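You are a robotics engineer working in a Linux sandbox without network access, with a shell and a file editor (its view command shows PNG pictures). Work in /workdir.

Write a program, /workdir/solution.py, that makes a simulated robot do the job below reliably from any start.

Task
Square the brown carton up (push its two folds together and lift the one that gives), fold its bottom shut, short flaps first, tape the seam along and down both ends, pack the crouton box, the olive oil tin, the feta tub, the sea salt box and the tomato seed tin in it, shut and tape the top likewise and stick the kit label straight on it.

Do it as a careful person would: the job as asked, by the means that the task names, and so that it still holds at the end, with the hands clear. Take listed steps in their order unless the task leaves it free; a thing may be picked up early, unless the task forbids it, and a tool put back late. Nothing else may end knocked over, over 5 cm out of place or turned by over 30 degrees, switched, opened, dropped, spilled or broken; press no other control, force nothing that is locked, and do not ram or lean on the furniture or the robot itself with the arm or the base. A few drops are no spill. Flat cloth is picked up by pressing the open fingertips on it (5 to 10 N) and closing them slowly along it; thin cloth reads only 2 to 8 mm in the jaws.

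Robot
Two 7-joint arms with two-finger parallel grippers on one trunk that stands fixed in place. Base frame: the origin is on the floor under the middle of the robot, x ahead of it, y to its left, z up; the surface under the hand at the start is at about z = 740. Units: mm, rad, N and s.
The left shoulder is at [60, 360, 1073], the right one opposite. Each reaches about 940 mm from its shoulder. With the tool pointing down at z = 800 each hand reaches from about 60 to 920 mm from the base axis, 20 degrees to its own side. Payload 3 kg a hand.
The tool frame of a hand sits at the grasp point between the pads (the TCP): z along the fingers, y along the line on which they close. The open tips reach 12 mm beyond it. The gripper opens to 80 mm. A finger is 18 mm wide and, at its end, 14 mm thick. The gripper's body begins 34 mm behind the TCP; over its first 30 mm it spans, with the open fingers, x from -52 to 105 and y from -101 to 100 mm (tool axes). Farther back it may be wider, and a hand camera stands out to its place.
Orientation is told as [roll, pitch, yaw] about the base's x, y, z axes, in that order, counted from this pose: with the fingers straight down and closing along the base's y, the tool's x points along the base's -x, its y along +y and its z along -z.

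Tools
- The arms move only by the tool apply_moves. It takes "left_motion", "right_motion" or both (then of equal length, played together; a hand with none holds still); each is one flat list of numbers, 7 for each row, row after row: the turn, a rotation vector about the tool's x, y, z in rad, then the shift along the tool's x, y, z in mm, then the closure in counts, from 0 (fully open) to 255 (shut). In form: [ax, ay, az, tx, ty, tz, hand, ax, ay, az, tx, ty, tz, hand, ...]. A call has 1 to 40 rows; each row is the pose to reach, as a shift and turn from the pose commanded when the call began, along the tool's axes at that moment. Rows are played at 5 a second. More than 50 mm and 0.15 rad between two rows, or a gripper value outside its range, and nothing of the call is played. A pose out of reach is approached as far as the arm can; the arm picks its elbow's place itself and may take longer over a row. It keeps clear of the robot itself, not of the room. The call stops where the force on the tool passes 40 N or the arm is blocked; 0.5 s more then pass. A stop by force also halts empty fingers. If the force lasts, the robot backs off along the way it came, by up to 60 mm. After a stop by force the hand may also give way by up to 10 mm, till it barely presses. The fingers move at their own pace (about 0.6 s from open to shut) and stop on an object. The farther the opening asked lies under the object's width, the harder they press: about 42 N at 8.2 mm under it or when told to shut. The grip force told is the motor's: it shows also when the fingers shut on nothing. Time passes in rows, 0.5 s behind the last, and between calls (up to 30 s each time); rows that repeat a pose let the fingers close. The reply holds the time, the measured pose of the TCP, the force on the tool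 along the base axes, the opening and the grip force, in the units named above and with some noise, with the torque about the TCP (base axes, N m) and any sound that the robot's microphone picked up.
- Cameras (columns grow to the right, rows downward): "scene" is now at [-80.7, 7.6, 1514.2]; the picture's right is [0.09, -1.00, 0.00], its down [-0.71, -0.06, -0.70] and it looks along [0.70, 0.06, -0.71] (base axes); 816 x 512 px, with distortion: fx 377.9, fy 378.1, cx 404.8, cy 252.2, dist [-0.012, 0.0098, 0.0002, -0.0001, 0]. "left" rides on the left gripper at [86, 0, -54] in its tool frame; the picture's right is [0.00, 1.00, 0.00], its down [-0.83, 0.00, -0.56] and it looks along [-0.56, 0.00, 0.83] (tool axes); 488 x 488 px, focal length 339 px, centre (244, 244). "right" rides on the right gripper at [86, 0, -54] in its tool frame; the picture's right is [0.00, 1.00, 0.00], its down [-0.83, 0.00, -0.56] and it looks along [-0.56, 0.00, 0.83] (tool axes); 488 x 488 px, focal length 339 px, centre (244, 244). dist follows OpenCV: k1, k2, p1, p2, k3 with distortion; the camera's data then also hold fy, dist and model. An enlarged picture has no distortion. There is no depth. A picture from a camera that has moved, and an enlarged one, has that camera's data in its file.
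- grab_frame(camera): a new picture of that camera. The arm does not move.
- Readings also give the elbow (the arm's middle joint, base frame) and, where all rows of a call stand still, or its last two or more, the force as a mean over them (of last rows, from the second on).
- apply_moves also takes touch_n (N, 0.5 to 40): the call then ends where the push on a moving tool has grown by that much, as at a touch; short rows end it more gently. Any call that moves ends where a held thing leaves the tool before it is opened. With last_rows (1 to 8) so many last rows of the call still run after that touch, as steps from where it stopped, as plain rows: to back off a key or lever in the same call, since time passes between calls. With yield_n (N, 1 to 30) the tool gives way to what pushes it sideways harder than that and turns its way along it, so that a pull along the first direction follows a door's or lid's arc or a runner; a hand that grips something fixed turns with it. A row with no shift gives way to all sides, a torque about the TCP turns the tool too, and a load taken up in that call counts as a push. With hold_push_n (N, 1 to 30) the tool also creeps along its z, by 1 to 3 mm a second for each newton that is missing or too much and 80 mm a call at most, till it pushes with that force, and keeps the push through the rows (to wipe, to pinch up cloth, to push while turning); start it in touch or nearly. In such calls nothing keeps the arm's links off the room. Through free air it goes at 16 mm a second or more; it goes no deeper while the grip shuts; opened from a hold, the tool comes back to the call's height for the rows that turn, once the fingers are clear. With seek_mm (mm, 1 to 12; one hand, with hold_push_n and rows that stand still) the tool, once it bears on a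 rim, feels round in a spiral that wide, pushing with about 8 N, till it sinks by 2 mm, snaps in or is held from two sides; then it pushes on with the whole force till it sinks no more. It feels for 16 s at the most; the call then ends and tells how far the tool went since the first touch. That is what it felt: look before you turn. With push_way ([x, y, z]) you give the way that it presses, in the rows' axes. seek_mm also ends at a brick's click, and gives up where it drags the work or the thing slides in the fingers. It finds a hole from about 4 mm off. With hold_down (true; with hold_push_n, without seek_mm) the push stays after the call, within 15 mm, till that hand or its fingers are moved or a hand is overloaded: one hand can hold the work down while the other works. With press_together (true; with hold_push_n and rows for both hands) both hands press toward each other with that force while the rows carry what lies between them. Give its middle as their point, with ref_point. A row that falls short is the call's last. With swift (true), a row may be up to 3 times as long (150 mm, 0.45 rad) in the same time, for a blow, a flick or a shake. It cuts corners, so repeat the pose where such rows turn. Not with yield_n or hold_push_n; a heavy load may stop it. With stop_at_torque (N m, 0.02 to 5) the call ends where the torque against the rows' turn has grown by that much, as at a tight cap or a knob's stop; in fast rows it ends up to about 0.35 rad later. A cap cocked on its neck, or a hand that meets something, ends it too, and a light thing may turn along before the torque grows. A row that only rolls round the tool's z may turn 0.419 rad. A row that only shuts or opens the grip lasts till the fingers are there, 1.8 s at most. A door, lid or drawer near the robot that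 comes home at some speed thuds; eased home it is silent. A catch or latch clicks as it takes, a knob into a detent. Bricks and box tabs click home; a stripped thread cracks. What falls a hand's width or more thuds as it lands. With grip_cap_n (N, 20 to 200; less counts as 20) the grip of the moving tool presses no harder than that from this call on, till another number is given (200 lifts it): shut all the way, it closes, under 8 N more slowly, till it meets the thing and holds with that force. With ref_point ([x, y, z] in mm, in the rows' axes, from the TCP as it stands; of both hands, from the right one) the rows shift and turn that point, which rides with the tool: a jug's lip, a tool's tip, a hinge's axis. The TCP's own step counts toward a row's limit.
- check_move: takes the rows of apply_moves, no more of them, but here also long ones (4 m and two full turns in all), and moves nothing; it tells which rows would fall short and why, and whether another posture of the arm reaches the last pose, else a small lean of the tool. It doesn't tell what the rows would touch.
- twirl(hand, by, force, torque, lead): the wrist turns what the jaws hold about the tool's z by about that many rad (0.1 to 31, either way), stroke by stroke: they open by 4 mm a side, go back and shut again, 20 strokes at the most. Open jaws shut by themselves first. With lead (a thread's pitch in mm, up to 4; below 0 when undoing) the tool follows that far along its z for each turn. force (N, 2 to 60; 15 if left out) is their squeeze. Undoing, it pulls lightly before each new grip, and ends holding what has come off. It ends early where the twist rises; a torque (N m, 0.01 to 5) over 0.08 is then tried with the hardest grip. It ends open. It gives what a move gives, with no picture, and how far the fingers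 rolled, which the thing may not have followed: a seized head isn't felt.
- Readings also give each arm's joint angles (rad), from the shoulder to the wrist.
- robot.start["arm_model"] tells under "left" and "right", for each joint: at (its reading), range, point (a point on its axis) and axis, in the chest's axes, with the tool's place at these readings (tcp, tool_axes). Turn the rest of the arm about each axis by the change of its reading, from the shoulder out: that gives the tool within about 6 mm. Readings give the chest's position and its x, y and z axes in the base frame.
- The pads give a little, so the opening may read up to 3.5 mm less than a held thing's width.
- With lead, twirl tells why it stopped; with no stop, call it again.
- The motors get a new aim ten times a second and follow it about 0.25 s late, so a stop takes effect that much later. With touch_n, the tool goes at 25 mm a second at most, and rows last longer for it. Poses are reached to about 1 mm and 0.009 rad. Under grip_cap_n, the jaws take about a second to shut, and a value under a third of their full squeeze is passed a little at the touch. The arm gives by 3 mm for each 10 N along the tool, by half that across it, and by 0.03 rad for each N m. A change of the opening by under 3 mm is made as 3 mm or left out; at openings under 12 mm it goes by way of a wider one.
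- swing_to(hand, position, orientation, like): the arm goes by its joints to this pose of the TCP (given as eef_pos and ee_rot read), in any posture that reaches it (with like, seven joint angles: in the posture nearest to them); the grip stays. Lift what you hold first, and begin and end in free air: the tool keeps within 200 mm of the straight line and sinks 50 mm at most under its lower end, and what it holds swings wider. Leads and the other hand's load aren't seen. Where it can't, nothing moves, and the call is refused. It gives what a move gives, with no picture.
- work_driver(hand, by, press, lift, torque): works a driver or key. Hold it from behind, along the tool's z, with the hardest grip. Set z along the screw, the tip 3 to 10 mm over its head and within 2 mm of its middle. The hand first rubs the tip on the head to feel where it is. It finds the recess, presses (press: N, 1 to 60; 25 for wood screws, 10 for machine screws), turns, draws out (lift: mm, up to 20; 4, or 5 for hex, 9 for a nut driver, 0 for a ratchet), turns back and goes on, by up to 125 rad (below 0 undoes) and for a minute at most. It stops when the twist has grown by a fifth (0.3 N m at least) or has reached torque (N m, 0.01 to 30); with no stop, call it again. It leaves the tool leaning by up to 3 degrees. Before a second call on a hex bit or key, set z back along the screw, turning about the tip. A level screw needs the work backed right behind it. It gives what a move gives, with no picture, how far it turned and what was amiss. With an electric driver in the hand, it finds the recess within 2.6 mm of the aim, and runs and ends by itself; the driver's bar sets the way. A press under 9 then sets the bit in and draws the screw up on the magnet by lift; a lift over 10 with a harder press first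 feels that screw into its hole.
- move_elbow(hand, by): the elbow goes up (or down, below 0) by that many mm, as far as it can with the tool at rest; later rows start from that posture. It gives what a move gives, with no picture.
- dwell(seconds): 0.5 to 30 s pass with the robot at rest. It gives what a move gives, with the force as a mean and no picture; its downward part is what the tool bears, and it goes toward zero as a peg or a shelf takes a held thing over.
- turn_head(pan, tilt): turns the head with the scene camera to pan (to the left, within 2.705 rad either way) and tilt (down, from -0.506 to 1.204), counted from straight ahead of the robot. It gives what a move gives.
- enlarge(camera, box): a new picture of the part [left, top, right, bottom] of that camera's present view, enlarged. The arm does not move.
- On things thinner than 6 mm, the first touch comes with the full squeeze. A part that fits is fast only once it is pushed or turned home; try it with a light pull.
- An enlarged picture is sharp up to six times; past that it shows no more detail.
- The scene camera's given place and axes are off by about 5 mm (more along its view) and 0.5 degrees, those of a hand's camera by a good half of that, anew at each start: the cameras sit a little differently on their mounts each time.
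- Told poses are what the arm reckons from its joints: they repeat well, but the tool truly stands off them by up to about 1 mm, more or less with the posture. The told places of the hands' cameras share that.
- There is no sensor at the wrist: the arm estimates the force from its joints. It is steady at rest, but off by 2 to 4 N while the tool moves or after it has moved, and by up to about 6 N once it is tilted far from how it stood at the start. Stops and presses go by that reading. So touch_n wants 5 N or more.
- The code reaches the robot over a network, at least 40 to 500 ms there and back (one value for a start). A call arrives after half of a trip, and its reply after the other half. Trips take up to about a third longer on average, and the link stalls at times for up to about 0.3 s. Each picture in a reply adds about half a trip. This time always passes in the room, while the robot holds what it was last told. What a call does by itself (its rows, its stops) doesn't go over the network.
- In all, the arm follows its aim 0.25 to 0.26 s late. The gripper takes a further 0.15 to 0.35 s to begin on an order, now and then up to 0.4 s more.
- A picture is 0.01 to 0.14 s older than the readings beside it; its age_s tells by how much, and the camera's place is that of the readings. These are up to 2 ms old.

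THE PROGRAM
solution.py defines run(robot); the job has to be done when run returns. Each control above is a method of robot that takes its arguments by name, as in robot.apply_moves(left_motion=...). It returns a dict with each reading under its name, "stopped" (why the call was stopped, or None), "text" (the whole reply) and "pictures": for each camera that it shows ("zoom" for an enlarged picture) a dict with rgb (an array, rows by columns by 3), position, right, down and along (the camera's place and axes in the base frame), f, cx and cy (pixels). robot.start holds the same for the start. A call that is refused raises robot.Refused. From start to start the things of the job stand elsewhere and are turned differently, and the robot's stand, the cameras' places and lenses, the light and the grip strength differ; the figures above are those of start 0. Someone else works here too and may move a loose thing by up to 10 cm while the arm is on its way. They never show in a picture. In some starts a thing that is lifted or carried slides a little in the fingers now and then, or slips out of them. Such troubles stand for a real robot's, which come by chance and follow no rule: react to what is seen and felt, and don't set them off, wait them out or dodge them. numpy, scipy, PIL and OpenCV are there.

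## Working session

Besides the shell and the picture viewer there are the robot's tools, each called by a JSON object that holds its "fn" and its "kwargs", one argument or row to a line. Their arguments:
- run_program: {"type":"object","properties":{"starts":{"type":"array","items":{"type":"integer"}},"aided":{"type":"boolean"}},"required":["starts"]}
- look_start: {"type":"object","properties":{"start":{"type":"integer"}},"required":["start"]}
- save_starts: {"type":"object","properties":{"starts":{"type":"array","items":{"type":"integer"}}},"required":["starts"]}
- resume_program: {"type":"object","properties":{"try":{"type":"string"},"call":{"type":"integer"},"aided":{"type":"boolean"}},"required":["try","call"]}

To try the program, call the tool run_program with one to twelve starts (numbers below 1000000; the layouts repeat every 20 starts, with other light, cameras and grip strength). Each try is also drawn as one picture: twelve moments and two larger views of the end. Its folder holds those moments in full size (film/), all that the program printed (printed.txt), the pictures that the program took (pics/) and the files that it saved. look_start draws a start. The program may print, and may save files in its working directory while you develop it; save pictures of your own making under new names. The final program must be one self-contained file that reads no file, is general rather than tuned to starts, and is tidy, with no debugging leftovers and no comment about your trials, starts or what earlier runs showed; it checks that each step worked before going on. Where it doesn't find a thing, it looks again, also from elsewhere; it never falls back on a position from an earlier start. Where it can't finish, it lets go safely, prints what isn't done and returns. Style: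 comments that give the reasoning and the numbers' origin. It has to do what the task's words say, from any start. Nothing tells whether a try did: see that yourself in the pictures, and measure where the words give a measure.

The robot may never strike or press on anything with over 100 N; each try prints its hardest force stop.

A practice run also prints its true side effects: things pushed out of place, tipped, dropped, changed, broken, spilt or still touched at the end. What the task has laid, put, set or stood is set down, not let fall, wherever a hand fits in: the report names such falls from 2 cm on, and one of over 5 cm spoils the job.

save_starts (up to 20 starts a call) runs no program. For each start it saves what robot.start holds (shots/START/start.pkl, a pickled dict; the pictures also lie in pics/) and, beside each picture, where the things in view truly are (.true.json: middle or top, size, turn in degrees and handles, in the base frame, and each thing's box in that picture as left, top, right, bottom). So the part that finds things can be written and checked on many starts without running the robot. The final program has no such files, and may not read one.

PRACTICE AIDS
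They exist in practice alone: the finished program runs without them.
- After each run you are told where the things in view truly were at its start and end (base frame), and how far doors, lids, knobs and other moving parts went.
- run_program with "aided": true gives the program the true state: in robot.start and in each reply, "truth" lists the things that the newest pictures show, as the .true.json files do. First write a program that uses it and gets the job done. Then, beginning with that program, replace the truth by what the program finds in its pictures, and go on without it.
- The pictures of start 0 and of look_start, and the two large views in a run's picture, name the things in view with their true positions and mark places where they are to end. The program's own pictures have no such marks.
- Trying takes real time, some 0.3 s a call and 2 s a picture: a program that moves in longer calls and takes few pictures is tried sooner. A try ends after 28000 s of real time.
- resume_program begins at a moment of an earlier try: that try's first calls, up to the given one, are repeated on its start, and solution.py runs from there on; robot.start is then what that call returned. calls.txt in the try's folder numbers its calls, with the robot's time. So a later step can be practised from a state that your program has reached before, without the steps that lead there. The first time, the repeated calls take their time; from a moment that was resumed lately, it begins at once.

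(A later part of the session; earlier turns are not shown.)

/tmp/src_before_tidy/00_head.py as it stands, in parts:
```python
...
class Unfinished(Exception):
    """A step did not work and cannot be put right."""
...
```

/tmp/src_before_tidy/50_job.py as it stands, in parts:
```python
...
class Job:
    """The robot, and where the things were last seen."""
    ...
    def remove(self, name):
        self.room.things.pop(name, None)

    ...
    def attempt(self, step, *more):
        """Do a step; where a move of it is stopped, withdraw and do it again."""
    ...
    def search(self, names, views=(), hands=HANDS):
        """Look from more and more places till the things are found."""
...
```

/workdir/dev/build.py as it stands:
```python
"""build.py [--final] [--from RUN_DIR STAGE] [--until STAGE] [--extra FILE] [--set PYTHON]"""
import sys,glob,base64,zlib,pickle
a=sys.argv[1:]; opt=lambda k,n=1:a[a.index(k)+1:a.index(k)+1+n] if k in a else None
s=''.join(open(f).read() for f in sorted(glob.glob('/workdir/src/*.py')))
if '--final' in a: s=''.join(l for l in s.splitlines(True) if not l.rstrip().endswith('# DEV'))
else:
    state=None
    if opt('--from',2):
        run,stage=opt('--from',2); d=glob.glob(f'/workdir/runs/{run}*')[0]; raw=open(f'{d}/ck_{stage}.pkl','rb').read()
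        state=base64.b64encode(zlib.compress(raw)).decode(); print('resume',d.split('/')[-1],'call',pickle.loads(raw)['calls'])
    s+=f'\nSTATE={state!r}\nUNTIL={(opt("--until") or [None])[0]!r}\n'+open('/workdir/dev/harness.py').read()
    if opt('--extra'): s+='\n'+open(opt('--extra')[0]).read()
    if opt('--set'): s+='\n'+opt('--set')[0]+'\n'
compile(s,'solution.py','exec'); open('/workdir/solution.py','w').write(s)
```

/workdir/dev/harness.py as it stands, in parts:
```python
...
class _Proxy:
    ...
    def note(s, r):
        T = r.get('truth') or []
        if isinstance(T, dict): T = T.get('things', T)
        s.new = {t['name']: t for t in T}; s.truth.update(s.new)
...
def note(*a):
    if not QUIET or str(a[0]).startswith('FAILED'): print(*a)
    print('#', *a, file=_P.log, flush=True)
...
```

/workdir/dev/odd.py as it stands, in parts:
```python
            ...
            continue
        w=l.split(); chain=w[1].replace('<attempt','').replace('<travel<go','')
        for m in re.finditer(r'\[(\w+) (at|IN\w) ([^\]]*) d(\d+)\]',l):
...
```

View /tmp/a1.png

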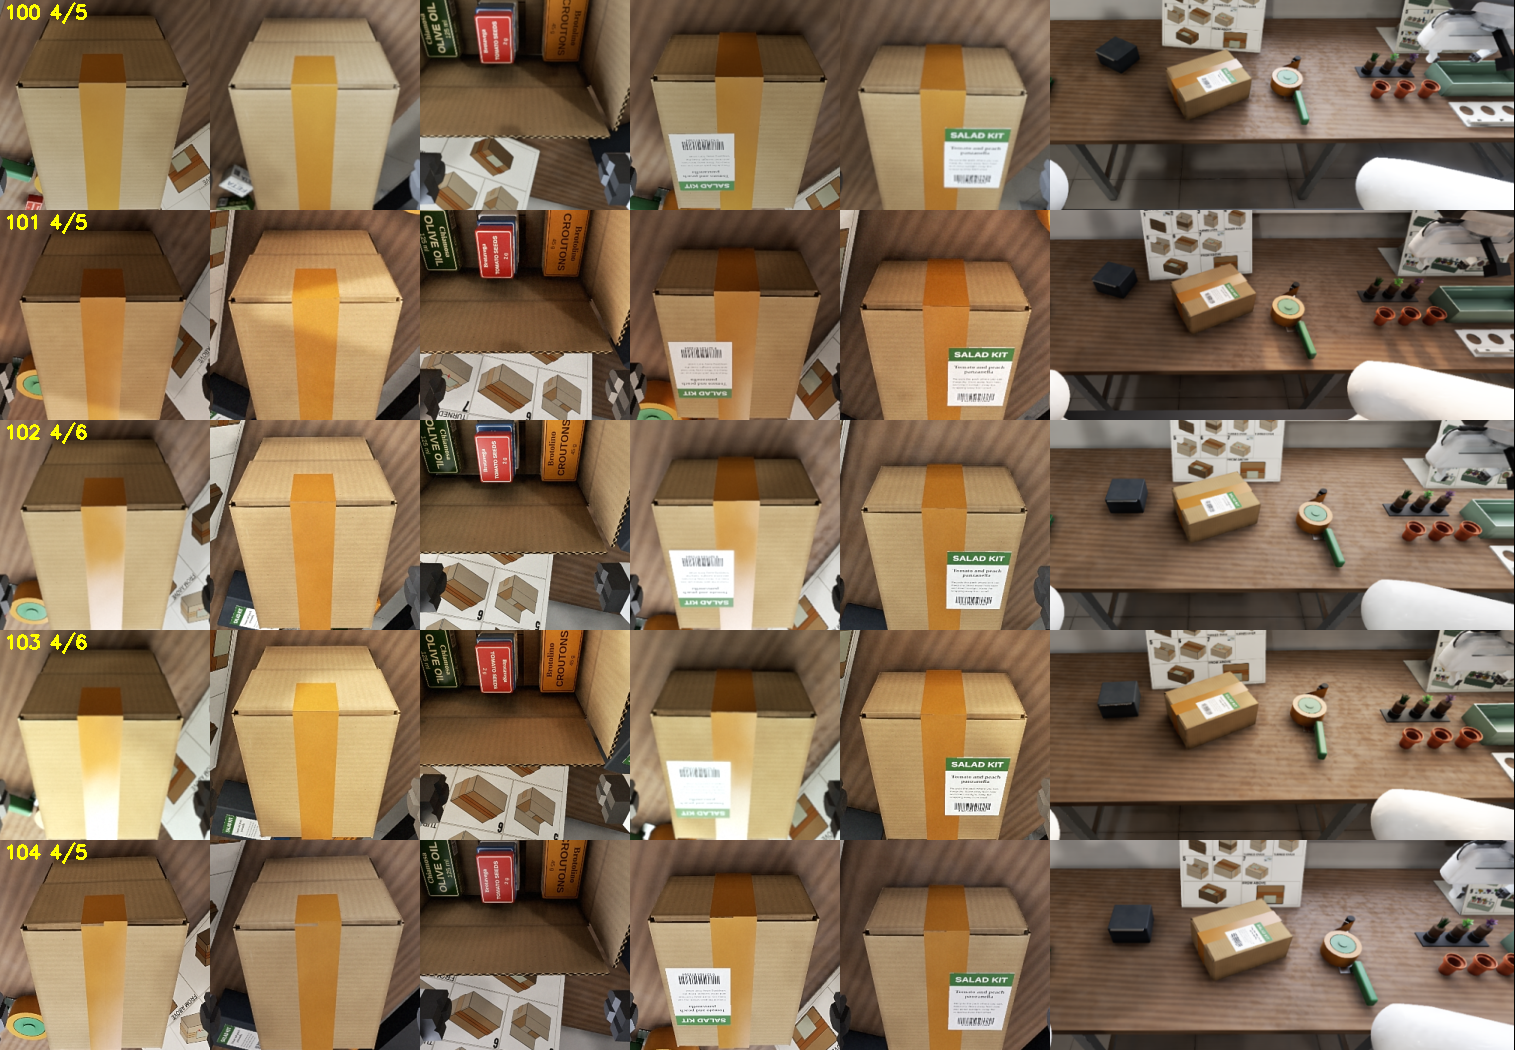

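View /tmp/a2.png

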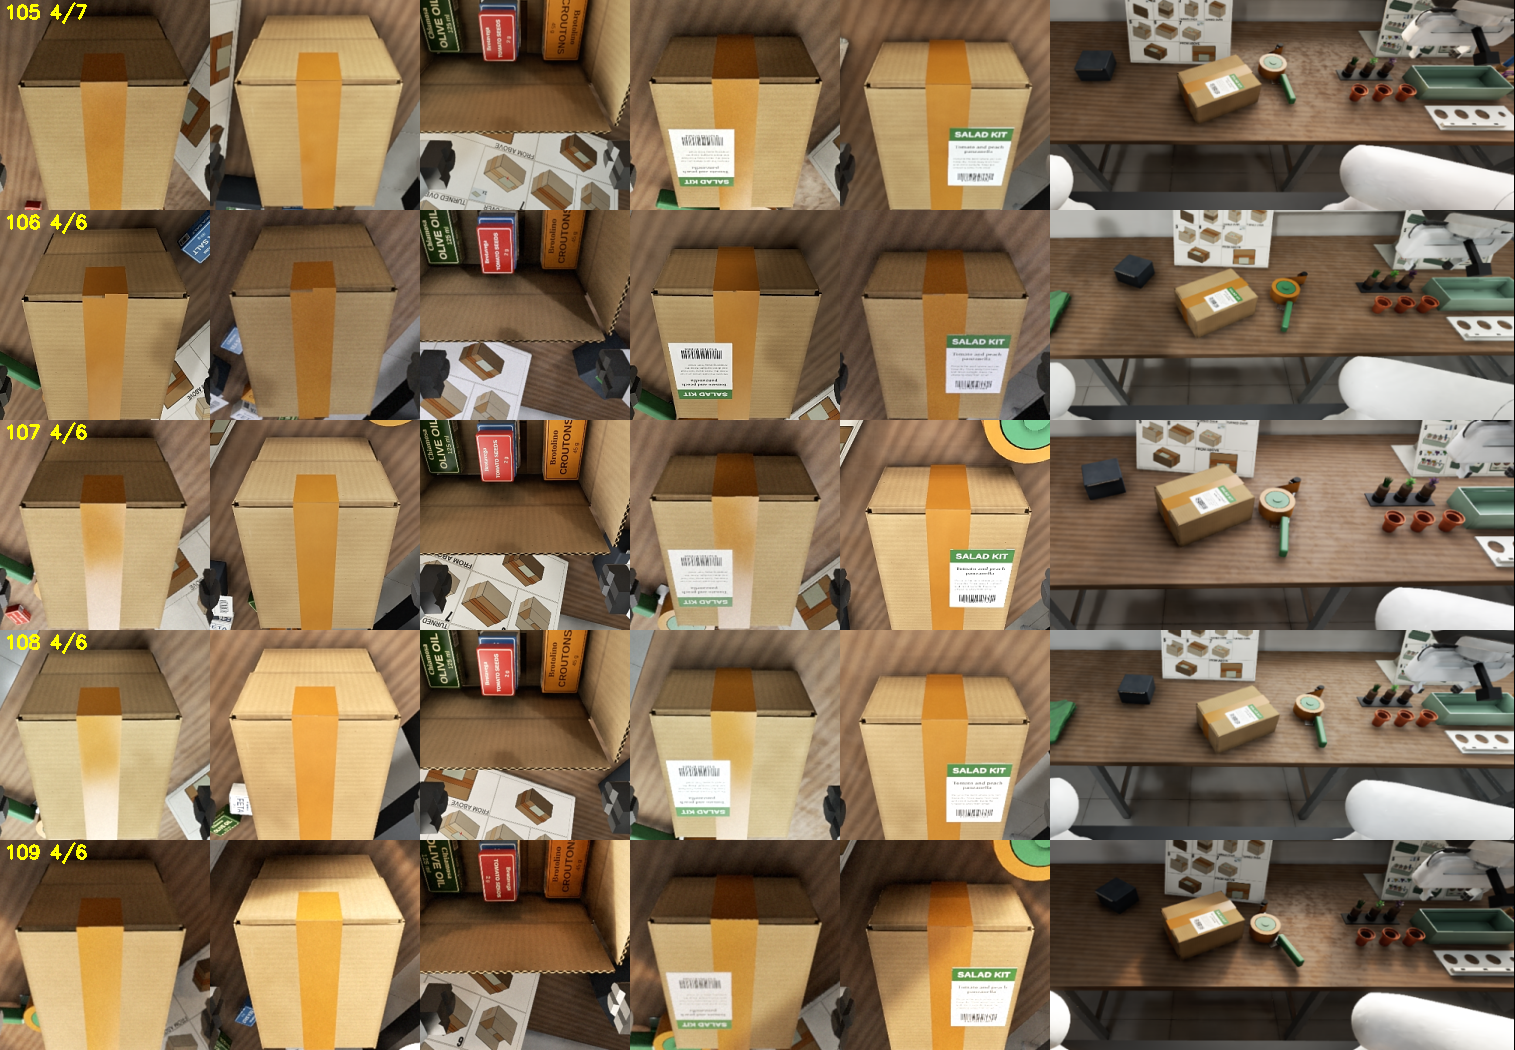

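```bash
cd /workdir; for d in runs/100_start1*; do echo -n "$d: "; grep -ci "stop\|thud" $d/calls.txt; done | tr '\n' ' '; echo; grep -i "stop" runs/100_start104/calls.txt | head; cat > x/giveup.py <<'E'
_see = Job.see_carton
def see_carton(self, *a):
    if self.held and FAULT:
        FAULT.pop(); raise Unfinished('injected')
    return _see(self, *a)
Job.see_carton = see_carton
FAULT = [1]
def _wrap(f):
    def g(job):
        try: f(job)
        except Unfinished as e:
            note('GIVE UP', e, job.held); job.attempt(give_up); note('gave up', job.held); raise
    return g
tape, pack, stick_label = _wrap(tape), _wrap(pack), _wrap(stick_label)
E
ls runs/099_start24 | tr '\n' ' '; ./py dev/build.py --from 099_start24 tape_bottom --extra x/giveup.py --set "QUIET=False"
```

```text
runs/100_start100: 0 runs/100_start101: 0 runs/100_start102: 0 runs/100_start103: 0 runs/100_start104: 0 runs/100_start105: 0 runs/100_start106: 0 runs/100_start107: 0 runs/100_start108: 0 runs/100_start109: 0 
calls.txt ck_pack.pkl ck_shut_bottom.pkl ck_shut_top.pkl ck_square_up.pkl ck_stand_again.pkl ck_stand_square.pkl ck_stick_label.pkl ck_survey.pkl ck_tape_bottom.pkl ck_tape_top.pkl ck_turn_upright.pkl film film.png log.txt pics printed.txt solution.py views.pk views.pkl resume 099_start24 call 157
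```

{"fn": "resume_program", "kwargs": {
  "try": "099_start24",
  "call": 157,
  "aided": true
}}

```text
start 24: the program ran to its end; ended at 428 s after 44 calls; force stops 0; side effects: none; picture: runs/101_start24/film.png
truly, at the start (base frame, mm): brown carton middle [419.0, 5.0, 742.0], turned -90.0 degrees; crouton box middle [308.0, 208.0, 760.0], turned 171.0 degrees; brown carton inside top [374.0, 5.0, 828.0], turned -90.0 degrees; olive oil tin middle [323.0, 390.0, 756.0], turned 52.0 degrees; feta tub middle [449.0, 220.0, 758.0], turned -157.0 degrees; sea salt box middle [461.0, 337.0, 756.0], turned -136.0 degrees; tomato seed tin middle [303.0, -574.0, 751.0], turned -4.0 degrees; kit label middle [554.0, 250.0, 815.0], turned -90.0 degrees; brown carton back top flap middle [513.0, -165.0, 752.0], turned to 0.0 degrees (shut 90.0, open 0.0); brown carton back wall middle [419.0, -165.0, 752.0], turned to 178.0 degrees (shut 90.0, open 0.0); brown carton front top flap middle [513.0, 5.0, 742.0], turned to 0.0 degrees (shut 90.0, open 0.0); brown carton left top flap middle [509.0, 40.0, 749.0], turned to 0.0 degrees (shut 90.0, open 0.0); brown carton left wall middle [419.0, 40.0, 749.0], turned to 2.0 degrees (shut 90.0, open 0.0); brown carton back bottom flap middle [325.0, -165.0, 752.0], turned to 0.0 degrees (shut 90.0, open 0.0); brown carton front bottom flap middle [325.0, 5.0, 742.0], turned to 0.0 degrees (shut 90.0, open 0.0); brown carton left bottom flap middle [329.0, 40.0, 749.0], turned to 0.0 degrees (shut 90.0, open 0.0)
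truly, at the end (base frame, mm): brown carton middle [454.0, -113.0, 876.0], turned -63.0 degrees; crouton box middle [308.0, 208.0, 760.0], turned 171.0 degrees; olive oil tin middle [323.0, 390.0, 756.0], turned 52.0 degrees; feta tub middle [449.0, 220.0, 758.0], turned -157.0 degrees; sea salt box middle [461.0, 337.0, 756.0], turned -136.0 degrees; tomato seed tin middle [303.0, -574.0, 751.0], turned -4.0 degrees; kit label middle [554.0, 250.0, 815.0], turned -90.0 degrees; folded green t-shirt middle [416.0, 585.0, 771.0], turned -89.0 degrees; folded green t-shirt middle [419.0, 590.0, 750.0], turned -91.0 degrees; planter pot middle [419.0, -695.0, 769.0], turned -90.0 degrees; green tape gun middle [449.0, -406.0, 769.0], turned 2.0 degrees; chive seedling middle [544.0, -708.0, 794.0], turned -90.0 degrees; planter pot middle [419.0, -781.0, 769.0], turned -90.0 degrees; basil seedling middle [544.0, -780.0, 791.0], turned -90.0 degrees
truly, parts that move: brown carton back top flap turns from 90 (shut) to 0 (open) degrees: 0 at the start, 0 to 3.8 on the way, 1.4 at the end; brown carton back wall turns from 90 (shut) to 0 (open) degrees: 178 at the start, 45 to 178 on the way, 89.8 at the end; brown carton front top flap turns from 90 (shut) to 0 (open) degrees: 0 at the start, -2.1 to 0.7 on the way, -0.5 at the end; brown carton left top flap turns from 90 (shut) to 0 (open) degrees: 0 at the start, 0 to 0 on the way, 0 at the end; brown carton left wall turns from 90 (shut) to 0 (open) degrees: 2 at the start, 2 to 135 on the way, 90.2 at the end; brown carton back bottom flap turns from 90 (shut) to 0 (open) degrees: 0 at the start, 0 to 90.3 on the way, 46.7 at the end; brown carton front bottom flap turns from 90 (shut) to 0 (open) degrees: 0 at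 the start, 0 to 90.3 on the way, 51.7 at the end; brown carton left bottom flap turns from 90 (shut) to 0 (open) degrees: 0 at the start, 0 to 99.4 on the way, 87.2 at the end
gun 448 -406 769 0 0 2 true [448.0, -406.0, 769.0] 2.0 0
GIVE UP injected {'right': 'tape gun'}
gave up {}
FAILED in tape_bottom call 200 Unfinished('injected') ['attempt:1812', 'g:2922', 'tape:2539', 'attempt:1812', 'lay_tape:2462', 'come_to_carton:1920', 'see_carton:2916']
calls 201 refused 0 t 427.5 wall 85
```

```bash
cd /workdir && cat > x/giveup.py <<'E'
_see = Job.see_carton
def see_carton(self, *a):
    for n in list(FAULT):
        if n in self.held.values():
            FAULT.remove(n); raise Unfinished('injected')
    return _see(self, *a)
Job.see_carton = see_carton
FAULT = ['olive oil tin', 'tomato seed tin', 'kit label']
def _wrap(f):
    def g(job):
        while True:
            try: return f(job)
            except Unfinished as e:
                note('GIVE UP', e, job.held); job.attempt(give_up); note('gave up', job.held)
                if 'injected' not in str(e) or not FAULT: raise
    return g
tape, pack, stick_label = _wrap(tape), _wrap(pack), _wrap(stick_label)
E
./py dev/build.py --from 099_start24 pack --extra x/giveup.py --set "note0=note
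def note(*a):
    note0(*a)
    if 'up' in str(a[0]).lower() or a[0]=='AGAIN': print(*a)"
```

```text
resume 099_start24 call 299
```

{"fn": "resume_program", "kwargs": {
  "try": "099_start24",
  "call": 299,
  "aided": true
}}

```text
start 24: the program ran to its end; ended at 1167 s after 303 calls; force stops 5, the hardest at 43 N; side effects: none; picture: runs/102_start24/film.png
truly, at the start (base frame, mm): brown carton middle [419.0, 5.0, 742.0], turned -90.0 degrees; crouton box middle [308.0, 208.0, 760.0], turned 171.0 degrees; brown carton inside top [374.0, 5.0, 828.0], turned -90.0 degrees; olive oil tin middle [323.0, 390.0, 756.0], turned 52.0 degrees; feta tub middle [449.0, 220.0, 758.0], turned -157.0 degrees; sea salt box middle [461.0, 337.0, 756.0], turned -136.0 degrees; tomato seed tin middle [303.0, -574.0, 751.0], turned -4.0 degrees; kit label middle [554.0, 250.0, 815.0], turned -90.0 degrees; brown carton back top flap middle [513.0, -165.0, 752.0], turned to 0.0 degrees (shut 90.0, open 0.0); brown carton back wall middle [419.0, -165.0, 752.0], turned to 178.0 degrees (shut 90.0, open 0.0); brown carton front top flap middle [513.0, 5.0, 742.0], turned to 0.0 degrees (shut 90.0, open 0.0); brown carton left top flap middle [509.0, 40.0, 749.0], turned to 0.0 degrees (shut 90.0, open 0.0); brown carton left wall middle [419.0, 40.0, 749.0], turned to 2.0 degrees (shut 90.0, open 0.0); brown carton back bottom flap middle [325.0, -165.0, 752.0], turned to 0.0 degrees (shut 90.0, open 0.0); brown carton front bottom flap middle [325.0, 5.0, 742.0], turned to 0.0 degrees (shut 90.0, open 0.0); brown carton left bottom flap middle [329.0, 40.0, 749.0], turned to 0.0 degrees (shut 90.0, open 0.0)
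truly, at the end (base frame, mm): brown carton middle [593.0, -70.0, 792.0], turned -70.0 degrees; crouton box middle [507.0, -6.0, 767.0], turned 21.0 degrees; olive oil tin middle [572.0, -176.0, 763.0], turned -160.0 degrees; feta tub middle [540.0, -91.0, 762.0], turned -161.0 degrees; sea salt box middle [464.0, 335.0, 756.0], turned -136.0 degrees; tomato seed tin middle [303.0, -574.0, 751.0], turned -4.0 degrees; kit label middle [554.0, 250.0, 815.0], turned -90.0 degrees; folded green t-shirt middle [416.0, 585.0, 771.0], turned -89.0 degrees; folded green t-shirt middle [419.0, 590.0, 750.0], turned -91.0 degrees; planter pot middle [419.0, -695.0, 769.0], turned -90.0 degrees; green tape gun middle [450.0, -406.0, 769.0], turned 2.0 degrees; chive seedling middle [544.0, -708.0, 794.0], turned -90.0 degrees; planter pot middle [419.0, -781.0, 769.0], turned -90.0 degrees; basil seedling middle [544.0, -780.0, 791.0], turned -90.0 degrees; brown carton right top flap middle [553.0, -214.0, 882.0], turned to -0.0 degrees (shut 90.0, open 0.0)
truly, parts that move: brown carton back top flap turns from 90 (shut) to 0 (open) degrees: 0 at the start, 0 to 1.1 on the way, 0.8 at the end; brown carton back wall turns from 90 (shut) to 0 (open) degrees: 178 at the start, 89.8 to 178 on the way, 90.1 at the end; brown carton front top flap turns from 90 (shut) to 0 (open) degrees: 0 at the start, 0 to 0 on the way, -0 at the end; brown carton left top flap turns from 90 (shut) to 0 (open) degrees: 0 at the start, 0 to 0 on the way, 0 at the end; brown carton left wall turns from 90 (shut) to 0 (open) degrees: 2 at the start, 2 to 90.2 on the way, 89.9 at the end; brown carton back bottom flap turns from 90 (shut) to 0 (open) degrees: 0 at the start, 0 to 90.3 on the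 way, 90.2 at the end; brown carton front bottom flap turns from 90 (shut) to 0 (open) degrees: 0 at the start, 0 to 90.3 on the way, 90.1 at the end; brown carton left bottom flap turns from 90 (shut) to 0 (open) degrees: 0 at the start, 0 to 90 on the way, 89.9 at the end
GIVE UP injected {'left': 'olive oil tin'}
AGAIN give_up stopped in row 2 (left hand): the arm was blocked (arm near the robot's body); the command ['give_up:2782', 'set_aside:2064', 'move:448']
AGAIN give_up out of reach ['give_up:2782', 'set_aside:2067', 'nudge:477', 'move:448']
gave up {}
AGAIN put_in stopped in row 3 (left hand): the arm was blocked (arm near the robot's body); the command ['put_in:2657', 'pick:2039', 'move:448']
AGAIN put_in stopped in row 2 (left hand): the force on the tool passed its limit at 40 N (the readings ['put_in:2657', 'pick:2030', 'draw_out:1999', 'drag:1959', 'press:473', 'move:448']
AGAIN put_in stopped in row 2 (left hand): the force on the tool passed its limit at 42 N (the readings ['put_in:2657', 'pick:2030', 'draw_out:1999', 'drag:1959', 'press:473', 'move:448']
AGAIN put_in stopped in row 2 (left hand): the force on the tool passed its limit at 43 N (the readings ['put_in:2657', 'pick:2030', 'draw_out:1999', 'drag:1959', 'press:473', 'move:448']
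AGAIN put_in stopped in row 2 (left hand): the force on the tool passed its limit at 40 N (the readings ['put_in:2657', 'pick:2030', 'draw_out:1999', 'drag:1959', 'press:473', 'move:448']
AGAIN put_in stopped in row 2 (left hand): the force on the tool passed its limit at 40 N (the readings ['put_in:2657', 'pick:2030', 'draw_out:1999', 'drag:1959', 'press:473', 'move:448']
GIVE UP stopped in row 2 (left hand): the force on the tool passed its limit at 40 N (the readings are from after the stop); the commanded pose is now the measured one {}
gave up {}
FAILED in pack call 588 Unfinished('stopped in row 2 (left hand): the force on the tool passed its limit at 40 N (the readings are from after the stop); the commanded pose is now the measured one') ['attempt:1812', 'g:2924', 'pack:2671', 'attempt:1816']
calls 589 refused 13 t 1166.2 wall 421
```

```bash
cd /workdir && grep -n "GIVE UP" runs/102_start24/log.txt | cut -c1-60; awk '/GIVE UP injected/{f=1} f{print; n++} n>52{exit}' runs/102_start24/log.txt | grep -v "view<\|hand<\|scene<" | cut -c1-200 | sed 's/<attempt//g; s/<g<.*pack//' ; echo ....; grep -n -B7 "force on the tool passed" runs/102_start24/log.txt | head -12 | cut -c1-220
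```

```text
90:# GIVE UP injected {'left': 'olive oil tin'}
321:# GIVE UP stopped in row 2 (left hand): the force on the
# GIVE UP injected {'left': 'olive oil tin'}
382 withdraw<give_up<g t781.2 l:537 -90 1010 F 2 0 -2 o50 r:380 -541 1100 F 1 1 -1 o80
383 move<ease<withdraw<give_up<g t784.1 l:537 -90 1060 F -0 0 -1 o50 r:381 -540 1100 F 1 1 -1 o80
384 move<ease<withdraw<give_up<g t785.8 l:537 -89 1128 F 0 0 -2 o50 r:381 -540 1100 F 2 0 -1 o80
385 swing<travel<go<set_aside<give_up<g t788.9 l:556 220 1066 F 0 1 -1 o50 r:381 -540 1100 F 1 0 -0 o80
386 swing<travel<go<set_aside<give_up<g t791.2 l:366 204 881 F 2 0 -1 o50 r:380 -540 1100 F 2 -1 -0 o80
refused swing_to it found no way there; nothing moved
387 move<ease<swing<travel<go<set_aside<give_up<g t794.1 l:346 250 837 F 0 0 -1 o50 r:381 -540 1100 F 2 0 -1 o80
388 move<travel<go<set_aside<give_up<g t795.4 l:346 250 837 F 0 1 -1 o50 r:380 -540 1100 F 2 -0 -1 o80
389 move<set_aside<give_up<g t796.9 l:343 250 813 F 1 -0 -2 o50 r:380 -541 1100 F 0 -0 -1 o80 STOP stopped in row 2 (left hand): the arm was blocked (arm near the robot's body); the co
# AGAIN give_up stopped in row 2 (left hand): the arm was blocked (arm near the robot's body); the command ['give_up:2782', 'set_aside:2064', 'move:448']
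390 withdraw<g t799.3 l:344 250 813 F 1 0 -1 o50 r:381 -540 1100 F 1 -0 -1 o80
391 move<ease<withdraw<g t802.2 l:344 250 863 F 1 -1 -3 o50 r:381 -541 1100 F 1 -0 -1 o80
392 move<ease<withdraw<g t805.5 l:344 250 1128 F 1 1 -0 o50 r:381 -541 1100 F 3 -0 -0 o80
393 withdraw<give_up<g t808.0 l:344 250 1128 F 1 1 -0 o50 r:381 -540 1100 F 3 -0 -0 o80
394 swing<travel<go<set_aside<give_up<g t810.1 l:396 266 976 F 1 1 -2 o50 r:381 -540 1100 F 2 0 -0 o80
refused swing_to it found no way there; nothing moved
395 swing<travel<go<set_aside<give_up<g t812.3 l:382 261 902 F 0 0 -1 o50 r:380 -540 1100 F 2 1 -1 o80
refused swing_to it found no way there; nothing moved
396 swing<travel<go<set_aside<give_up<g t814.0 l:367 256 867 F 1 -0 -1 o50 r:380 -540 1100 F 1 1 -1 o80
refused swing_to it found no way there; nothing moved
397 move<ease<swing<travel<go<set_aside<give_up<g t816.8 l:346 250 838 F 0 -0 -1 o50 r:381 -540 1100 F 1 0 0 o80
398 move<travel<go<set_aside<give_up<g t818.2 l:346 250 837 F 1 -0 -1 o50 r:381 -540 1100 F 1 1 0 o80
399 move<set_aside<give_up<g t820.3 l:344 250 782 F 0 -0 1 o50 r:380 -540 1100 F 1 0 -1 o80
400 move<set_aside<give_up<g t822.5 l:345 250 767 F 2 -2 1 o50 r:381 -540 1100 F 1 -0 -1 o80 STOP stopped in row 6 (left hand): the force on the tool changed by as much as was asked; t
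401 move<jaws<let_go<set_aside<give_up<g t825.1 l:345 250 767 F 2 -1 1 o64 r:381 -540 1100 F 1 0 -1 o80 [oil at 345 250 756 y53 t0]
402 move<nudge<set_aside<give_up<g t826.3 l:345 250 793 F 2 -0 1 o64 r:381 -540 1100 F 0 1 -0 o80
# AGAIN give_up out of reach ['give_up:2782', 'set_aside:2067', 'nudge:477', 'move:448']
403 withdraw<g t828.7 l:345 250 793 F 2 -0 1 o64 r:380 -540 1100 F 0 1 -0 o80
404 move<ease<withdraw<g t830.4 l:345 250 796 F 2 0 1 o64 r:380 -541 1100 F 1 0 -1 o80 STOP stopped in row 2 (left hand): the arm was blocked (arm near the robot's body); the commanded
405 move<ease<withdraw<g t834.4 l:345 251 1030 F 2 -0 -0 o64 r:381 -540 1100 F 1 1 -2 o80
406 withdraw<give_up<g t836.8 l:345 251 1030 F 2 -0 -1 o64 r:381 -540 1100 F 1 1 -2 o80
407 move<ease<withdraw<give_up<g t839.6 l:345 251 1080 F 1 1 -0 o64 r:381 -540 1100 F 1 0 -1 o80
408 move<ease<withdraw<give_up<g t840.9 l:345 251 1080 F 1 1 -0 o64 r:381 -540 1100 F 0 0 -1 o80
409 swing<travel<go<stand_by<give_up<g t843.2 l:344 377 1025 F 0 0 1 o64 r:381 -540 1100 F 0 1 -0 o80
410 swing<travel<go<stand_by<give_up<g t845.2 l:375 455 1067 F 2 -0 0 o64 r:381 -540 1100 F 1 1 -0 o80
411 swing<travel<go<stand_by<give_up<g t847.1 l:381 540 1100 F 1 0 0 o64 r:381 -540 1100 F 2 0 -0 o80
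412 move<travel<go<stand_by<give_up<g t848.8 l:380 540 1100 F 2 1 0 o80 r:381 -540 1100 F 2 1 -0 o80
413 swing<travel<go<stand_by<give_up<g t849.9 l:380 540 1100 F 2 1 0 o80 r:381 -540 1100 F 2 1 -0 o80
414 move<travel<go<stand_by<give_up<g t851.2 l:380 540 1100 F 1 0 0 o80 r:380 -539 1100 F 2 1 -0 o80
# gave up {}
415 swing<travel<go<see_packed<put_in<pack<g t853.3 l:530 425 1040 F 1 1 2 o80 r:380 -539 1100 F 1 1 -1 o80
416 swing<travel<go<see_packed<put_in<pack<g t856.0 l:611 184 977 F -0 1 1 o80 r:380 -540 1100 F 1 -0 -1 o80
417 swing<travel<go<see_packed<put_in<pack<g t858.1 l:548 -122 1010 F 1 -0 0 o80 r:379 -540 1100 F 1 -0 -0 o80
418 move<travel<go<see_packed<put_in<pack<g t860.2 l:548 -124 1010 F 0 0 -2 o80 r:380 -539 1100 F 1 -0 -0 o80
420 move<see_packed<put_in<pack<g t862.4 l:524 -57 1009 F 0 -0 -0 o80 r:380 -539 1100 F 0 0 -0 o80
# carton 514 -100 19.8 0.3 -0 1 1 -1 False q0.65 TRUE C 593 -70 792 y-70 t90 bbf=90 btf=1 bw=90 fbf=90 lbf=90 lw=90 rbf=90 rw=90
# packed olive oil tin False true -40 386 756 33 0
423 move<ease<lift<find_again<pick<put_in<pack<g t865.1 l:525 -57 1029 F 0 1 1 o80 r:380 -540 1100 F 0 0 -1 o80
424 swing<travel<go<find_again<pick<put_in<pack<g t867.5 l:549 307 1076 F 0 -1 0 o80 r:380 -539 1100 F 1 1 -0 o80
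....
258-524 move<travel<go<draw_out<pick<put_in<attempt<pack<g<attempt t1047.7 l:462 337 854 F 2 -2 1 o68 r:380 -539 1100 F 3 1 -2 o80
259-525 hand<look<draw_out<pick<put_in<attempt<pack<g<attempt 
260-526 move<drag<draw_out<pick<put_in<attempt<pack<g<attempt t1050.0 l:461 337 798 F 1 -1 -0 o20 r:380 -539 1100 F 2 0 -2 o80
261-527 move<drag<draw_out<pick<put_in<attempt<pack<g<attempt t1051.9 l:460 337 788 F 1 0 1 o12 r:380 -539 1100 F 2 0 -2 o80
262-528 move<press<drag<draw_out<pick<put_in<attempt<pack<g<attempt t1053.2 l:460 337 787 F 1 -0 1 o12 r:380 -540 1100 F 2 0 -2 o80
263-529 move<press<drag<draw_out<pick<put_in<attempt<pack<g<attempt t1054.6 l:460 337 785 F -1 -0 5 o12 r:380 -540 1100 F 2 0 -2 o80
264-530 move<press<drag<draw_out<pick<put_in<attempt<pack<g<attempt t1056.6 l:460 337 785 F 2 -2 1 o12 r:380 -539 1100 F 1 0 -1 o80
265:531 move<press<drag<draw_out<pick<put_in<attempt<pack<g<attempt t1058.0 l:459 337 786 F 2 1 3 o12 r:380 -539 1100 F 1 -0 -2 o80 STOP stopped in row 2 (left hand): the force on the tool passed its limit at 40 N (the r
266:# AGAIN put_in stopped in row 2 (left hand): the force on the tool passed its limit at 40 N (the readings ['put_in:2657', 'pick:2030', 'draw_out:1999', 'drag:1959', 'press:473', 'move:448']
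--
271-536 swing<travel<go<draw_out<pick<put_in<attempt<pack<g<attempt t1070.9 l:460 338 854 F 2 -0 0 o12 r:380 -540 1100 F 2 0 -2 o80
272-537 move<travel<go<draw_out<pick<put_in<attempt<pack<g<attempt t1072.1 l:460 337 854 F 2 -0 -0 o12 r:380 -540 1100 F 2 -0 -2 o80
```

```bash
cd /workdir && sed -n '140,300p' runs/102_start24/log.txt | grep -v "^[0-9]* \(view\|hand\|scene\)<\|swing<" | sed 's/<attempt//g; s/<put_in<pack<g//; s/r:38[0-9] -5[0-9]* 1[01][0-9]* F [-0-9 ]* o80//; s/r:379 -5[0-9]* 1[01][0-9]* F [-0-9 ]* o80//' | cut -c1-150 | awk 'NR<=14 || NR>62' | head -62; grep -B9 -m2 "force on the tool passed" runs/099_start43/log.txt | cut -c1-170 | head -11; sed -n '525,535p' runs/102_start24/calls.txt
```

```text
# packed olive oil tin False true -40 386 756 33 0
423 move<ease<lift<find_again<pick t865.1 l:525 -57 1029 F 0 1 1 o80 
426 move<travel<go<find_again<pick t871.1 l:380 540 1100 F 1 -1 1 o80 
428 move<travel<go<find_again<pick t873.5 l:380 540 1100 F 2 -0 -0 o80 
refused swing_to it found no way there; nothing moved
refused swing_to it found no way there; nothing moved
refused swing_to it found no way there; nothing moved
438 move<travel<go<pick t888.9 l:344 251 837 F 1 1 -1 o64 
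439 move<jaws<pick t890.0 l:344 251 837 F 1 1 -1 o64 
441 move<pick t892.2 l:343 250 817 F 1 0 0 o64  STOP stopped in row 3 (left hand): the arm was blocked (arm near the robot's body); the commanded pose
# AGAIN put_in stopped in row 3 (left hand): the arm was blocked (arm near the robot's body); the command ['put_in:2657', 'pick:2039', 'move:448']
442 withdraw<pack<g t894.6 l:343 251 817 F 1 1 -1 o64 
443 move<ease<withdraw<pack<g t897.5 l:343 251 867 F 1 1 -0 o64 
444 move<ease<withdraw<pack<g t900.5 l:344 251 1078 F 1 -1 -0 o64 
508 move<travel<go<come_to_carton<lower_in t1017.6 l:538 -91 1010 F 0 -0 0 o52 
# carton 515 -100 19.5 0.4 -1 2 1 -1 False q0.64 TRUE C 593 -70 792 y-70 t90 bbf=90 btf=1 bw=90 fbf=90 lbf=90 lw=90 rbf=90 rw=90
511 move<lower_in t1020.8 l:539 -91 920 F 1 -0 -1 o52 
512 move<lower_in t1026.9 l:539 -91 793 F 1 -0 -2 o52 
513 move<lower_in t1028.8 l:539 -91 783 F 2 -0 -2 o52 
# lowered level 784.0 539.4 -91.1 783.0 2 -1 -2 0.1 0.9 0.7 1.7 -0.8 0.8 1.6
514 move<jaws<let_go<lower_in t1030.7 l:539 -91 783 F 2 0 -0 o64  [feta at 540 -91 762 y-161 t0]
515 move<settle t1034.4 l:539 -91 1009 F -1 -0 -1 o64 
517 move<travel<go<see_packed<settle t1037.2 l:551 -124 1010 F 2 -1 -0 o80 
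519 move<see_packed<settle t1039.5 l:526 -58 1010 F 1 -0 -0 o80 
# carton 514 -100 19.6 0.4 -0 2 1 -1 False q0.66 TRUE C 593 -70 792 y-70 t90 bbf=90 btf=1 bw=90 fbf=90 lbf=90 lw=90 rbf=90 rw=90
# packed feta tub 26 2 763 -0 36 true 27 -1 762 -181 0
524 move<travel<go<draw_out<pick t1047.7 l:462 337 854 F 2 -2 1 o68 
526 move<drag<draw_out<pick t1050.0 l:461 337 798 F 1 -1 -0 o20 
527 move<drag<draw_out<pick t1051.9 l:460 337 788 F 1 0 1 o12 
528 move<press<drag<draw_out<pick t1053.2 l:460 337 787 F 1 -0 1 o12 
529 move<press<drag<draw_out<pick t1054.6 l:460 337 785 F -1 -0 5 o12 
530 move<press<drag<draw_out<pick t1056.6 l:460 337 785 F 2 -2 1 o12 
531 move<press<drag<draw_out<pick t1058.0 l:459 337 786 F 2 1 3 o12  STOP stopped in row 2 (left hand): the force on the tool passed its limit at 40 N
# AGAIN put_in stopped in row 2 (left hand): the force on the tool passed its limit at 40 N (the readings ['put_in:2657', 'pick:2030', 'draw_out:1999'
532 withdraw<pack<g t1060.3 l:459 337 786 F 3 0 3 o12 
533 move<ease<withdraw<pack<g t1063.2 l:453 337 834 F 1 -0 -1 o12 
534 move<ease<withdraw<pack<g t1066.5 l:453 337 1077 F 1 -1 -1 o12 
537 move<travel<go<draw_out<pick t1072.1 l:460 337 854 F 2 -0 -0 o12 
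539 move<drag<draw_out<pick t1074.5 l:462 336 799 F 2 1 -1 o12 
540 move<drag<draw_out<pick t1076.4 l:461 336 789 F -0 -0 0 o12 
541 move<press<drag<draw_out<pick t1077.7 l:461 336 787 F 1 -0 1 o12 
542 move<press<drag<draw_out<pick t1079.0 l:461 336 786 F 1 -1 2 o12 
543 move<press<drag<draw_out<pick t1080.5 l:460 336 786 F 1 -1 1 o12  STOP stopped in row 2 (left hand): the force on the tool passed its limit at 42 
# AGAIN put_in stopped in row 2 (left hand): the force on the tool passed its limit at 42 N (the readings ['put_in:2657', 'pick:2030', 'draw_out:1999'
544 withdraw<pack<g t1082.9 l:460 336 786 F 1 -1 1 o12 
545 move<ease<withdraw<pack<g t1085.8 l:454 336 835 F 2 -1 -2 o12 
546 move<ease<withdraw<pack<g t1089.0 l:454 336 1077 F 2 -1 -0 o12 
549 move<travel<go<draw_out<pick t1094.5 l:461 337 854 F 2 -2 -1 o12 
551 move<drag<draw_out<pick t1096.8 l:461 337 798 F 2 -0 -1 o12 
552 move<drag<draw_out<pick t1098.7 l:461 336 788 F 2 0 -1 o12 
553 move<press<drag<draw_out<pick t1100.0 l:461 336 786 F 2 -0 -0 o12 
554 move<press<drag<draw_out<pick t1101.2 l:461 336 786 F 2 -0 0 o12 
555 move<press<drag<draw_out<pick t1103.1 l:460 336 785 F 2 -1 1 o12 
556 move<press<drag<draw_out<pick t1104.5 l:460 336 786 F 1 0 4 o12  STOP stopped in row 2 (left hand): the force on the tool passed its limit at 43 N
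# AGAIN put_in stopped in row 2 (left hand): the force on the tool passed its limit at 43 N (the readings ['put_in:2657', 'pick:2030', 'draw_out:1999'
557 withdraw<pack<g t1106.8 l:460 336 786 F 2 -0 2 o12 
558 move<ease<withdraw<pack<g t1109.7 l:454 336 834 F 3 -0 1 o12 
559 move<ease<withdraw<pack<g t1112.9 l:453 336 1076 F 3 1 -0 o12 
562 move<travel<go<draw_out<pick t1118.6 l:461 337 854 F 2 1 -1 o12 
24 hand<survey<attempt 
##### square_up
# plan [501 -15 18] 15  [550 -20 40] 9  [590 -20 20] 4  [570 0 30] 44  [590 0 25] 210 {'feta tub'} flat 501 -15 18
25 swing<travel<go<draw_out<pick<set_aside<attempt<clear_for<make_room<square_up<attempt t55.3 l:683 146 858 F -3 -1 2 o80 r:560 -190 1100 F 0 1 -2 o80
26 move<travel<go<draw_out<pick<set_aside<attempt<clear_for<make_room<square_up<attempt t56.9 l:682 147 858 F -4 0 1 o12 r:560 -190 1100 F 0 1 -2 o80
27 hand<look<draw_out<pick<set_aside<attempt<clear_for<make_room<square_up<attempt 
28 move<drag<draw_out<pick<set_aside<attempt<clear_for<make_room<square_up<attempt t59.2 l:682 144 802 F -1 -0 1 o12 r:560 -190 1100 F 0 0 -1 o80
29 move<drag<draw_out<pick<set_aside<attempt<clear_for<make_room<square_up<attempt t60.9 l:681 144 792 F -1 0 2 o12 r:560 -190 1100 F 0 0 -1 o80
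30 move<press<drag<draw_out<pick<set_aside<attempt<clear_for<make_room<square_up<attempt t62.0 l:681 144 790 F -2 -0 2 o12 r:560 -190 1100 F 0 0 -1 o80
31 move<press<drag<draw_out<pick<set_aside<attempt<clear_for<make_room<square_up<attempt t63.2 l:682 144 790 F -2 2 1 o12 r:560 -190 1100 F 0 0 -2 o80 STOP stopped in row
# AGAIN set_aside stopped in row 2 (left hand): the force on the tool passed its limit at 40 N (the readings ['set_aside:2048', 'pick:2018', 'draw_out:1989', 'drag:1950',
525 1048.0 s grab_frame
526 1050.0 s apply_moves
527 1051.9 s apply_moves
528 1053.2 s apply_moves
529 1054.6 s apply_moves
530 1056.6 s apply_moves
531 1058.0 s apply_moves
532 1060.3 s dwell
533 1063.2 s apply_moves
534 1066.5 s apply_moves
535 1069.0 s swing_to
```

```bash
cd /workdir && for f in $(grep -l "press<drag<draw_out" runs/0[7-9]*/log.txt runs/1*/log.txt); do echo "== $f"; ./py - $f <<'E'
import sys,re
L=open(sys.argv[1]).read().splitlines(); out=''; n=0
for l in L:
    if 'drag<draw_out' in l:
        m=re.search(r'l:(\S+) (\S+) (\S+) F (\S+) (\S+) (\S+) o(\d+)',l)
        out+=f"{'p' if 'press' in l else 'n' if 'nudge' in l else 'm'}({m[3]},{m[6]}{' STOP' if 'STOP' in l else ''}) " if out else f"at {m[1]},{m[2]}: "
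    elif out:
        n+=1
        if n<3: print(out)
        out=''
E
done 2>&1 | head -50; grep -A7 -m1 "force on the tool passed" runs/099_start43/log.txt | cut -c1-150 | sed 's/<attempt//g'; grep -A12 -m1 "AGAIN set_aside" runs/099_start43/log.txt | tail -5 | sed 's/<pick.*square_up<attempt//' | cut -c1-150
```

```text
== runs/075_start5/log.txt
at 587,336: m(793,2) p(790,1) p(788,-0) p(788,5) p(788,8) p(788,8) p(788,10) m(788,8) n(796,-1) n(886,0) 
== runs/076_start12/log.txt
at 656,313: m(787,0) p(786,0) p(784,1) p(784,3) p(784,5) p(784,7) m(784,6) n(794,1) n(884,0) 
at 729,206: m(788,-1) p(786,-1) p(784,-1) p(784,2) p(784,2) p(784,4) p(784,6) m(784,7) n(792,0) n(882,-1) 
== runs/076_start2/log.txt
at 500,321: m(788,1) p(787,1) p(785,1) p(784,-0) p(784,5) p(784,7) m(783,7) n(792,-0) n(883,-1) 
== runs/076_start5/log.txt
at 587,335: m(793,3) p(790,3) p(788,3) p(788,5) p(788,8) m(788,5) n(798,-1) n(888,1) 
== runs/076_start8/log.txt
at 568,354: m(789,-0) p(786,-0) p(784,1) p(784,3) p(784,6) m(784,5) n(794,-0) n(884,0) 
at 564,242: m(792,1) p(790,-1) p(788,-1) p(788,4) p(788,6) p(788,9) m(788,8) n(796,-1) n(887,-1) 
== runs/076_start9/log.txt
at 417,368: m(796,-2) p(794,-2) p(793,-2) p(792,2) p(792,4) m(792,6) n(802,-2) n(892,-0) 
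at 588,372: m(788,-0) p(786,-0) p(784,-1) p(784,2) p(784,5) m(784,5) n(793,-2) n(883,-3) 
== runs/077_start12/log.txt
at 656,311: m(789,0) p(786,-0) p(785,0) p(784,4) p(784,6) p(784,6) m(784,5) n(793,-1) n(883,1) 
at 732,206: m(788,-0) p(787,-1) p(785,-1) p(784,1) p(784,2) p(784,4) p(784,4) p(784,6) m(784,6) n(792,0) n(882,-0) 
== runs/077_start14/log.txt
at 673,105: m(792,1) p(790,1) p(789,1) p(789,5) p(789,5) p(789,8) m(789,6) n(798,-0) n(888,1) 
== runs/077_start6/log.txt
at 660,159: m(787,-2) p(786,-2) p(784,-2) p(784,0) p(784,2) p(784,5) m(784,4) n(793,-2) n(883,-0) 
at 640,184: m(788,-0) p(785,-0) p(784,0) p(784,4) p(784,4) p(784,4) p(784,6) m(784,5) n(793,-1) n(884,-1) 
== runs/077_start7/log.txt
at 641,494: m(792,-1) p(791,-1) p(789,-1) p(788,0) p(788,4) p(788,4) p(788,6) m(788,4) n(797,-2) n(887,-1) 
== runs/080_start13/log.txt
at 513,195: m(788,0) p(786,-0) p(784,0) p(784,3) p(784,5) m(784,6) n(794,-0) n(884,-1) 
at 454,268: m(788,0) p(786,0) p(784,0) p(784,3) p(784,6) m(784,4) n(793,-1) n(884,0) 
== runs/080_start14/log.txt
at 673,105: m(792,1) p(790,2) p(789,1) p(789,5) p(789,6) p(789,7) m(789,3) n(798,-0) n(889,0) 
at 500,472: m(788,1) p(786,0) p(785,0) p(784,3) p(784,6) m(784,6) n(794,0) n(884,0) 
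== runs/081_start27/log.txt
at 640,493: m(792,2) p(790,1) p(788,1) p(788,6) p(788,8) m(788,6) n(798,1) n(888,2) 
at 628,492: m(792,2) p(790,1) p(788,2) p(788,5) p(788,6) p(788,8) m(788,6) n(797,0) n(888,1) 
== runs/081_start33/log.txt
at 514,195: m(788,1) p(786,1) p(784,1) p(784,4) p(783,6) m(784,7) n(794,-0) n(883,-0) 
at 453,194: m(788,2) p(786,2) p(785,3) p(785,7) m(785,5) n(795,-2) n(886,0) 
== runs/081_start36/log.txt
at 539,192: m(796,1) p(794,1) p(793,1) p(792,3) p(791,6) p(791,6) p(791,6) p(791,9) m(791,7) n(801,-1) n(891,-1) 
== runs/081_start38/log.txt
at 672,451: m(788,-0) p(786,-1) p(785,-1) p(784,2) p(784,3) p(784,5) m(784,4) n(793,-2) n(884,-1) 
== runs/081_start39/log.txt
at 538,455: m(792,1) p(790,-0) p(788,-0) p(788,5) p(788,6) p(788,6) p(788,9) m(788,9) n(797,0) n(887,-0) 
at 519,465: m(788,0) p(786,1) p(785,1) p(784,1) p(784,5) p(784,6) m(784,5) n(794,-1) n(884,-0) 
== runs/082_start23/log.txt
at 682,144: m(792,0) p(791,0) p(789,0) p(788,4) p(788,4) p(788,7) m(788,5) n(798,1) n(886,-1) 
at 652,203: m(792,-0) p(791,-0) p(789,0) p(788,2) p(788,5) p(788,5) p(788,5) p(788,7) m(788,7) n(797,-0) n(887,0) 
== runs/082_start24/log.txt
at 447,221: m(792,-0) p(789,-0) p(788,0) p(788,7) m(788,4) n(798,-1) n(888,-2) 
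== runs/082_start25/log.txt
31 move<press<drag<draw_out<pick<set_aside<clear_for<make_room<square_up t63.2 l:682 144 790 F -2 2 1 o12 r:560 -190 1100 F 0 0 -2 o80
# AGAIN set_aside stopped in row 2 (left hand): the force on the tool passed its limit at 40 N (the readings ['set_aside:2048', 'pick:2018', 'draw_out
32 withdraw<clear_for<make_room<square_up t65.4 l:682 144 790 F -2 2 0 o12 r:560 -190 1100 F -0 0 -2 o80
33 move<ease<withdraw<clear_for<make_room<square_up t68.1 l:677 140 839 F -0 1 -1 o12 r:560 -190 1100 F -0 -1 -2 o80
34 move<ease<withdraw<clear_for<make_room<square_up t71.1 l:676 140 1077 F -1 1 -2 o12 r:560 -190 1100 F -0 -1 -1 o80
35 swing<travel<go<draw_out<pick<set_aside<clear_for<make_room<square_up t73.3 l:682 145 858 F -0 -0 1 o12 r:560 -190 1100 F -0 -0 -1 
36 move<travel<go<draw_out<pick<set_aside<clear_for<make_room<square_up t74.4 l:681 144 857 F -0 -1 1 o12 r:560 -190 1100 F -0 -0 -1 o
37 hand<look<draw_out<pick<set_aside<clear_for<make_room<square_up 
39 move<drag<draw_out t78.0 l:681 144 792 F -2 2 4 o12 r:560 -190 1100 F 0 0 -0 o80
40 move<press<drag<draw_out t79.0 l:681 145 790 F -2 -0 5 o12 r:560 -190 1100 F 0 0 -0 o80
41 move<press<drag<draw_out t80.1 l:681 145 790 F -1 0 5 o12 r:560 -190 1100 F 0 0 -0 o80
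42 move<press<drag<draw_out t81.2 l:681 144 790 F -2 1 9 o12 r:560 -190 1100 F 0 0 -0 o80
43 move<drag<draw_out t83.1 l:651 160 790 F 1 -1 5 o11 r:560 -190 1100 F 0 0 -0 o80 [feta at 652 159 758 y-105 t0 d34]
```

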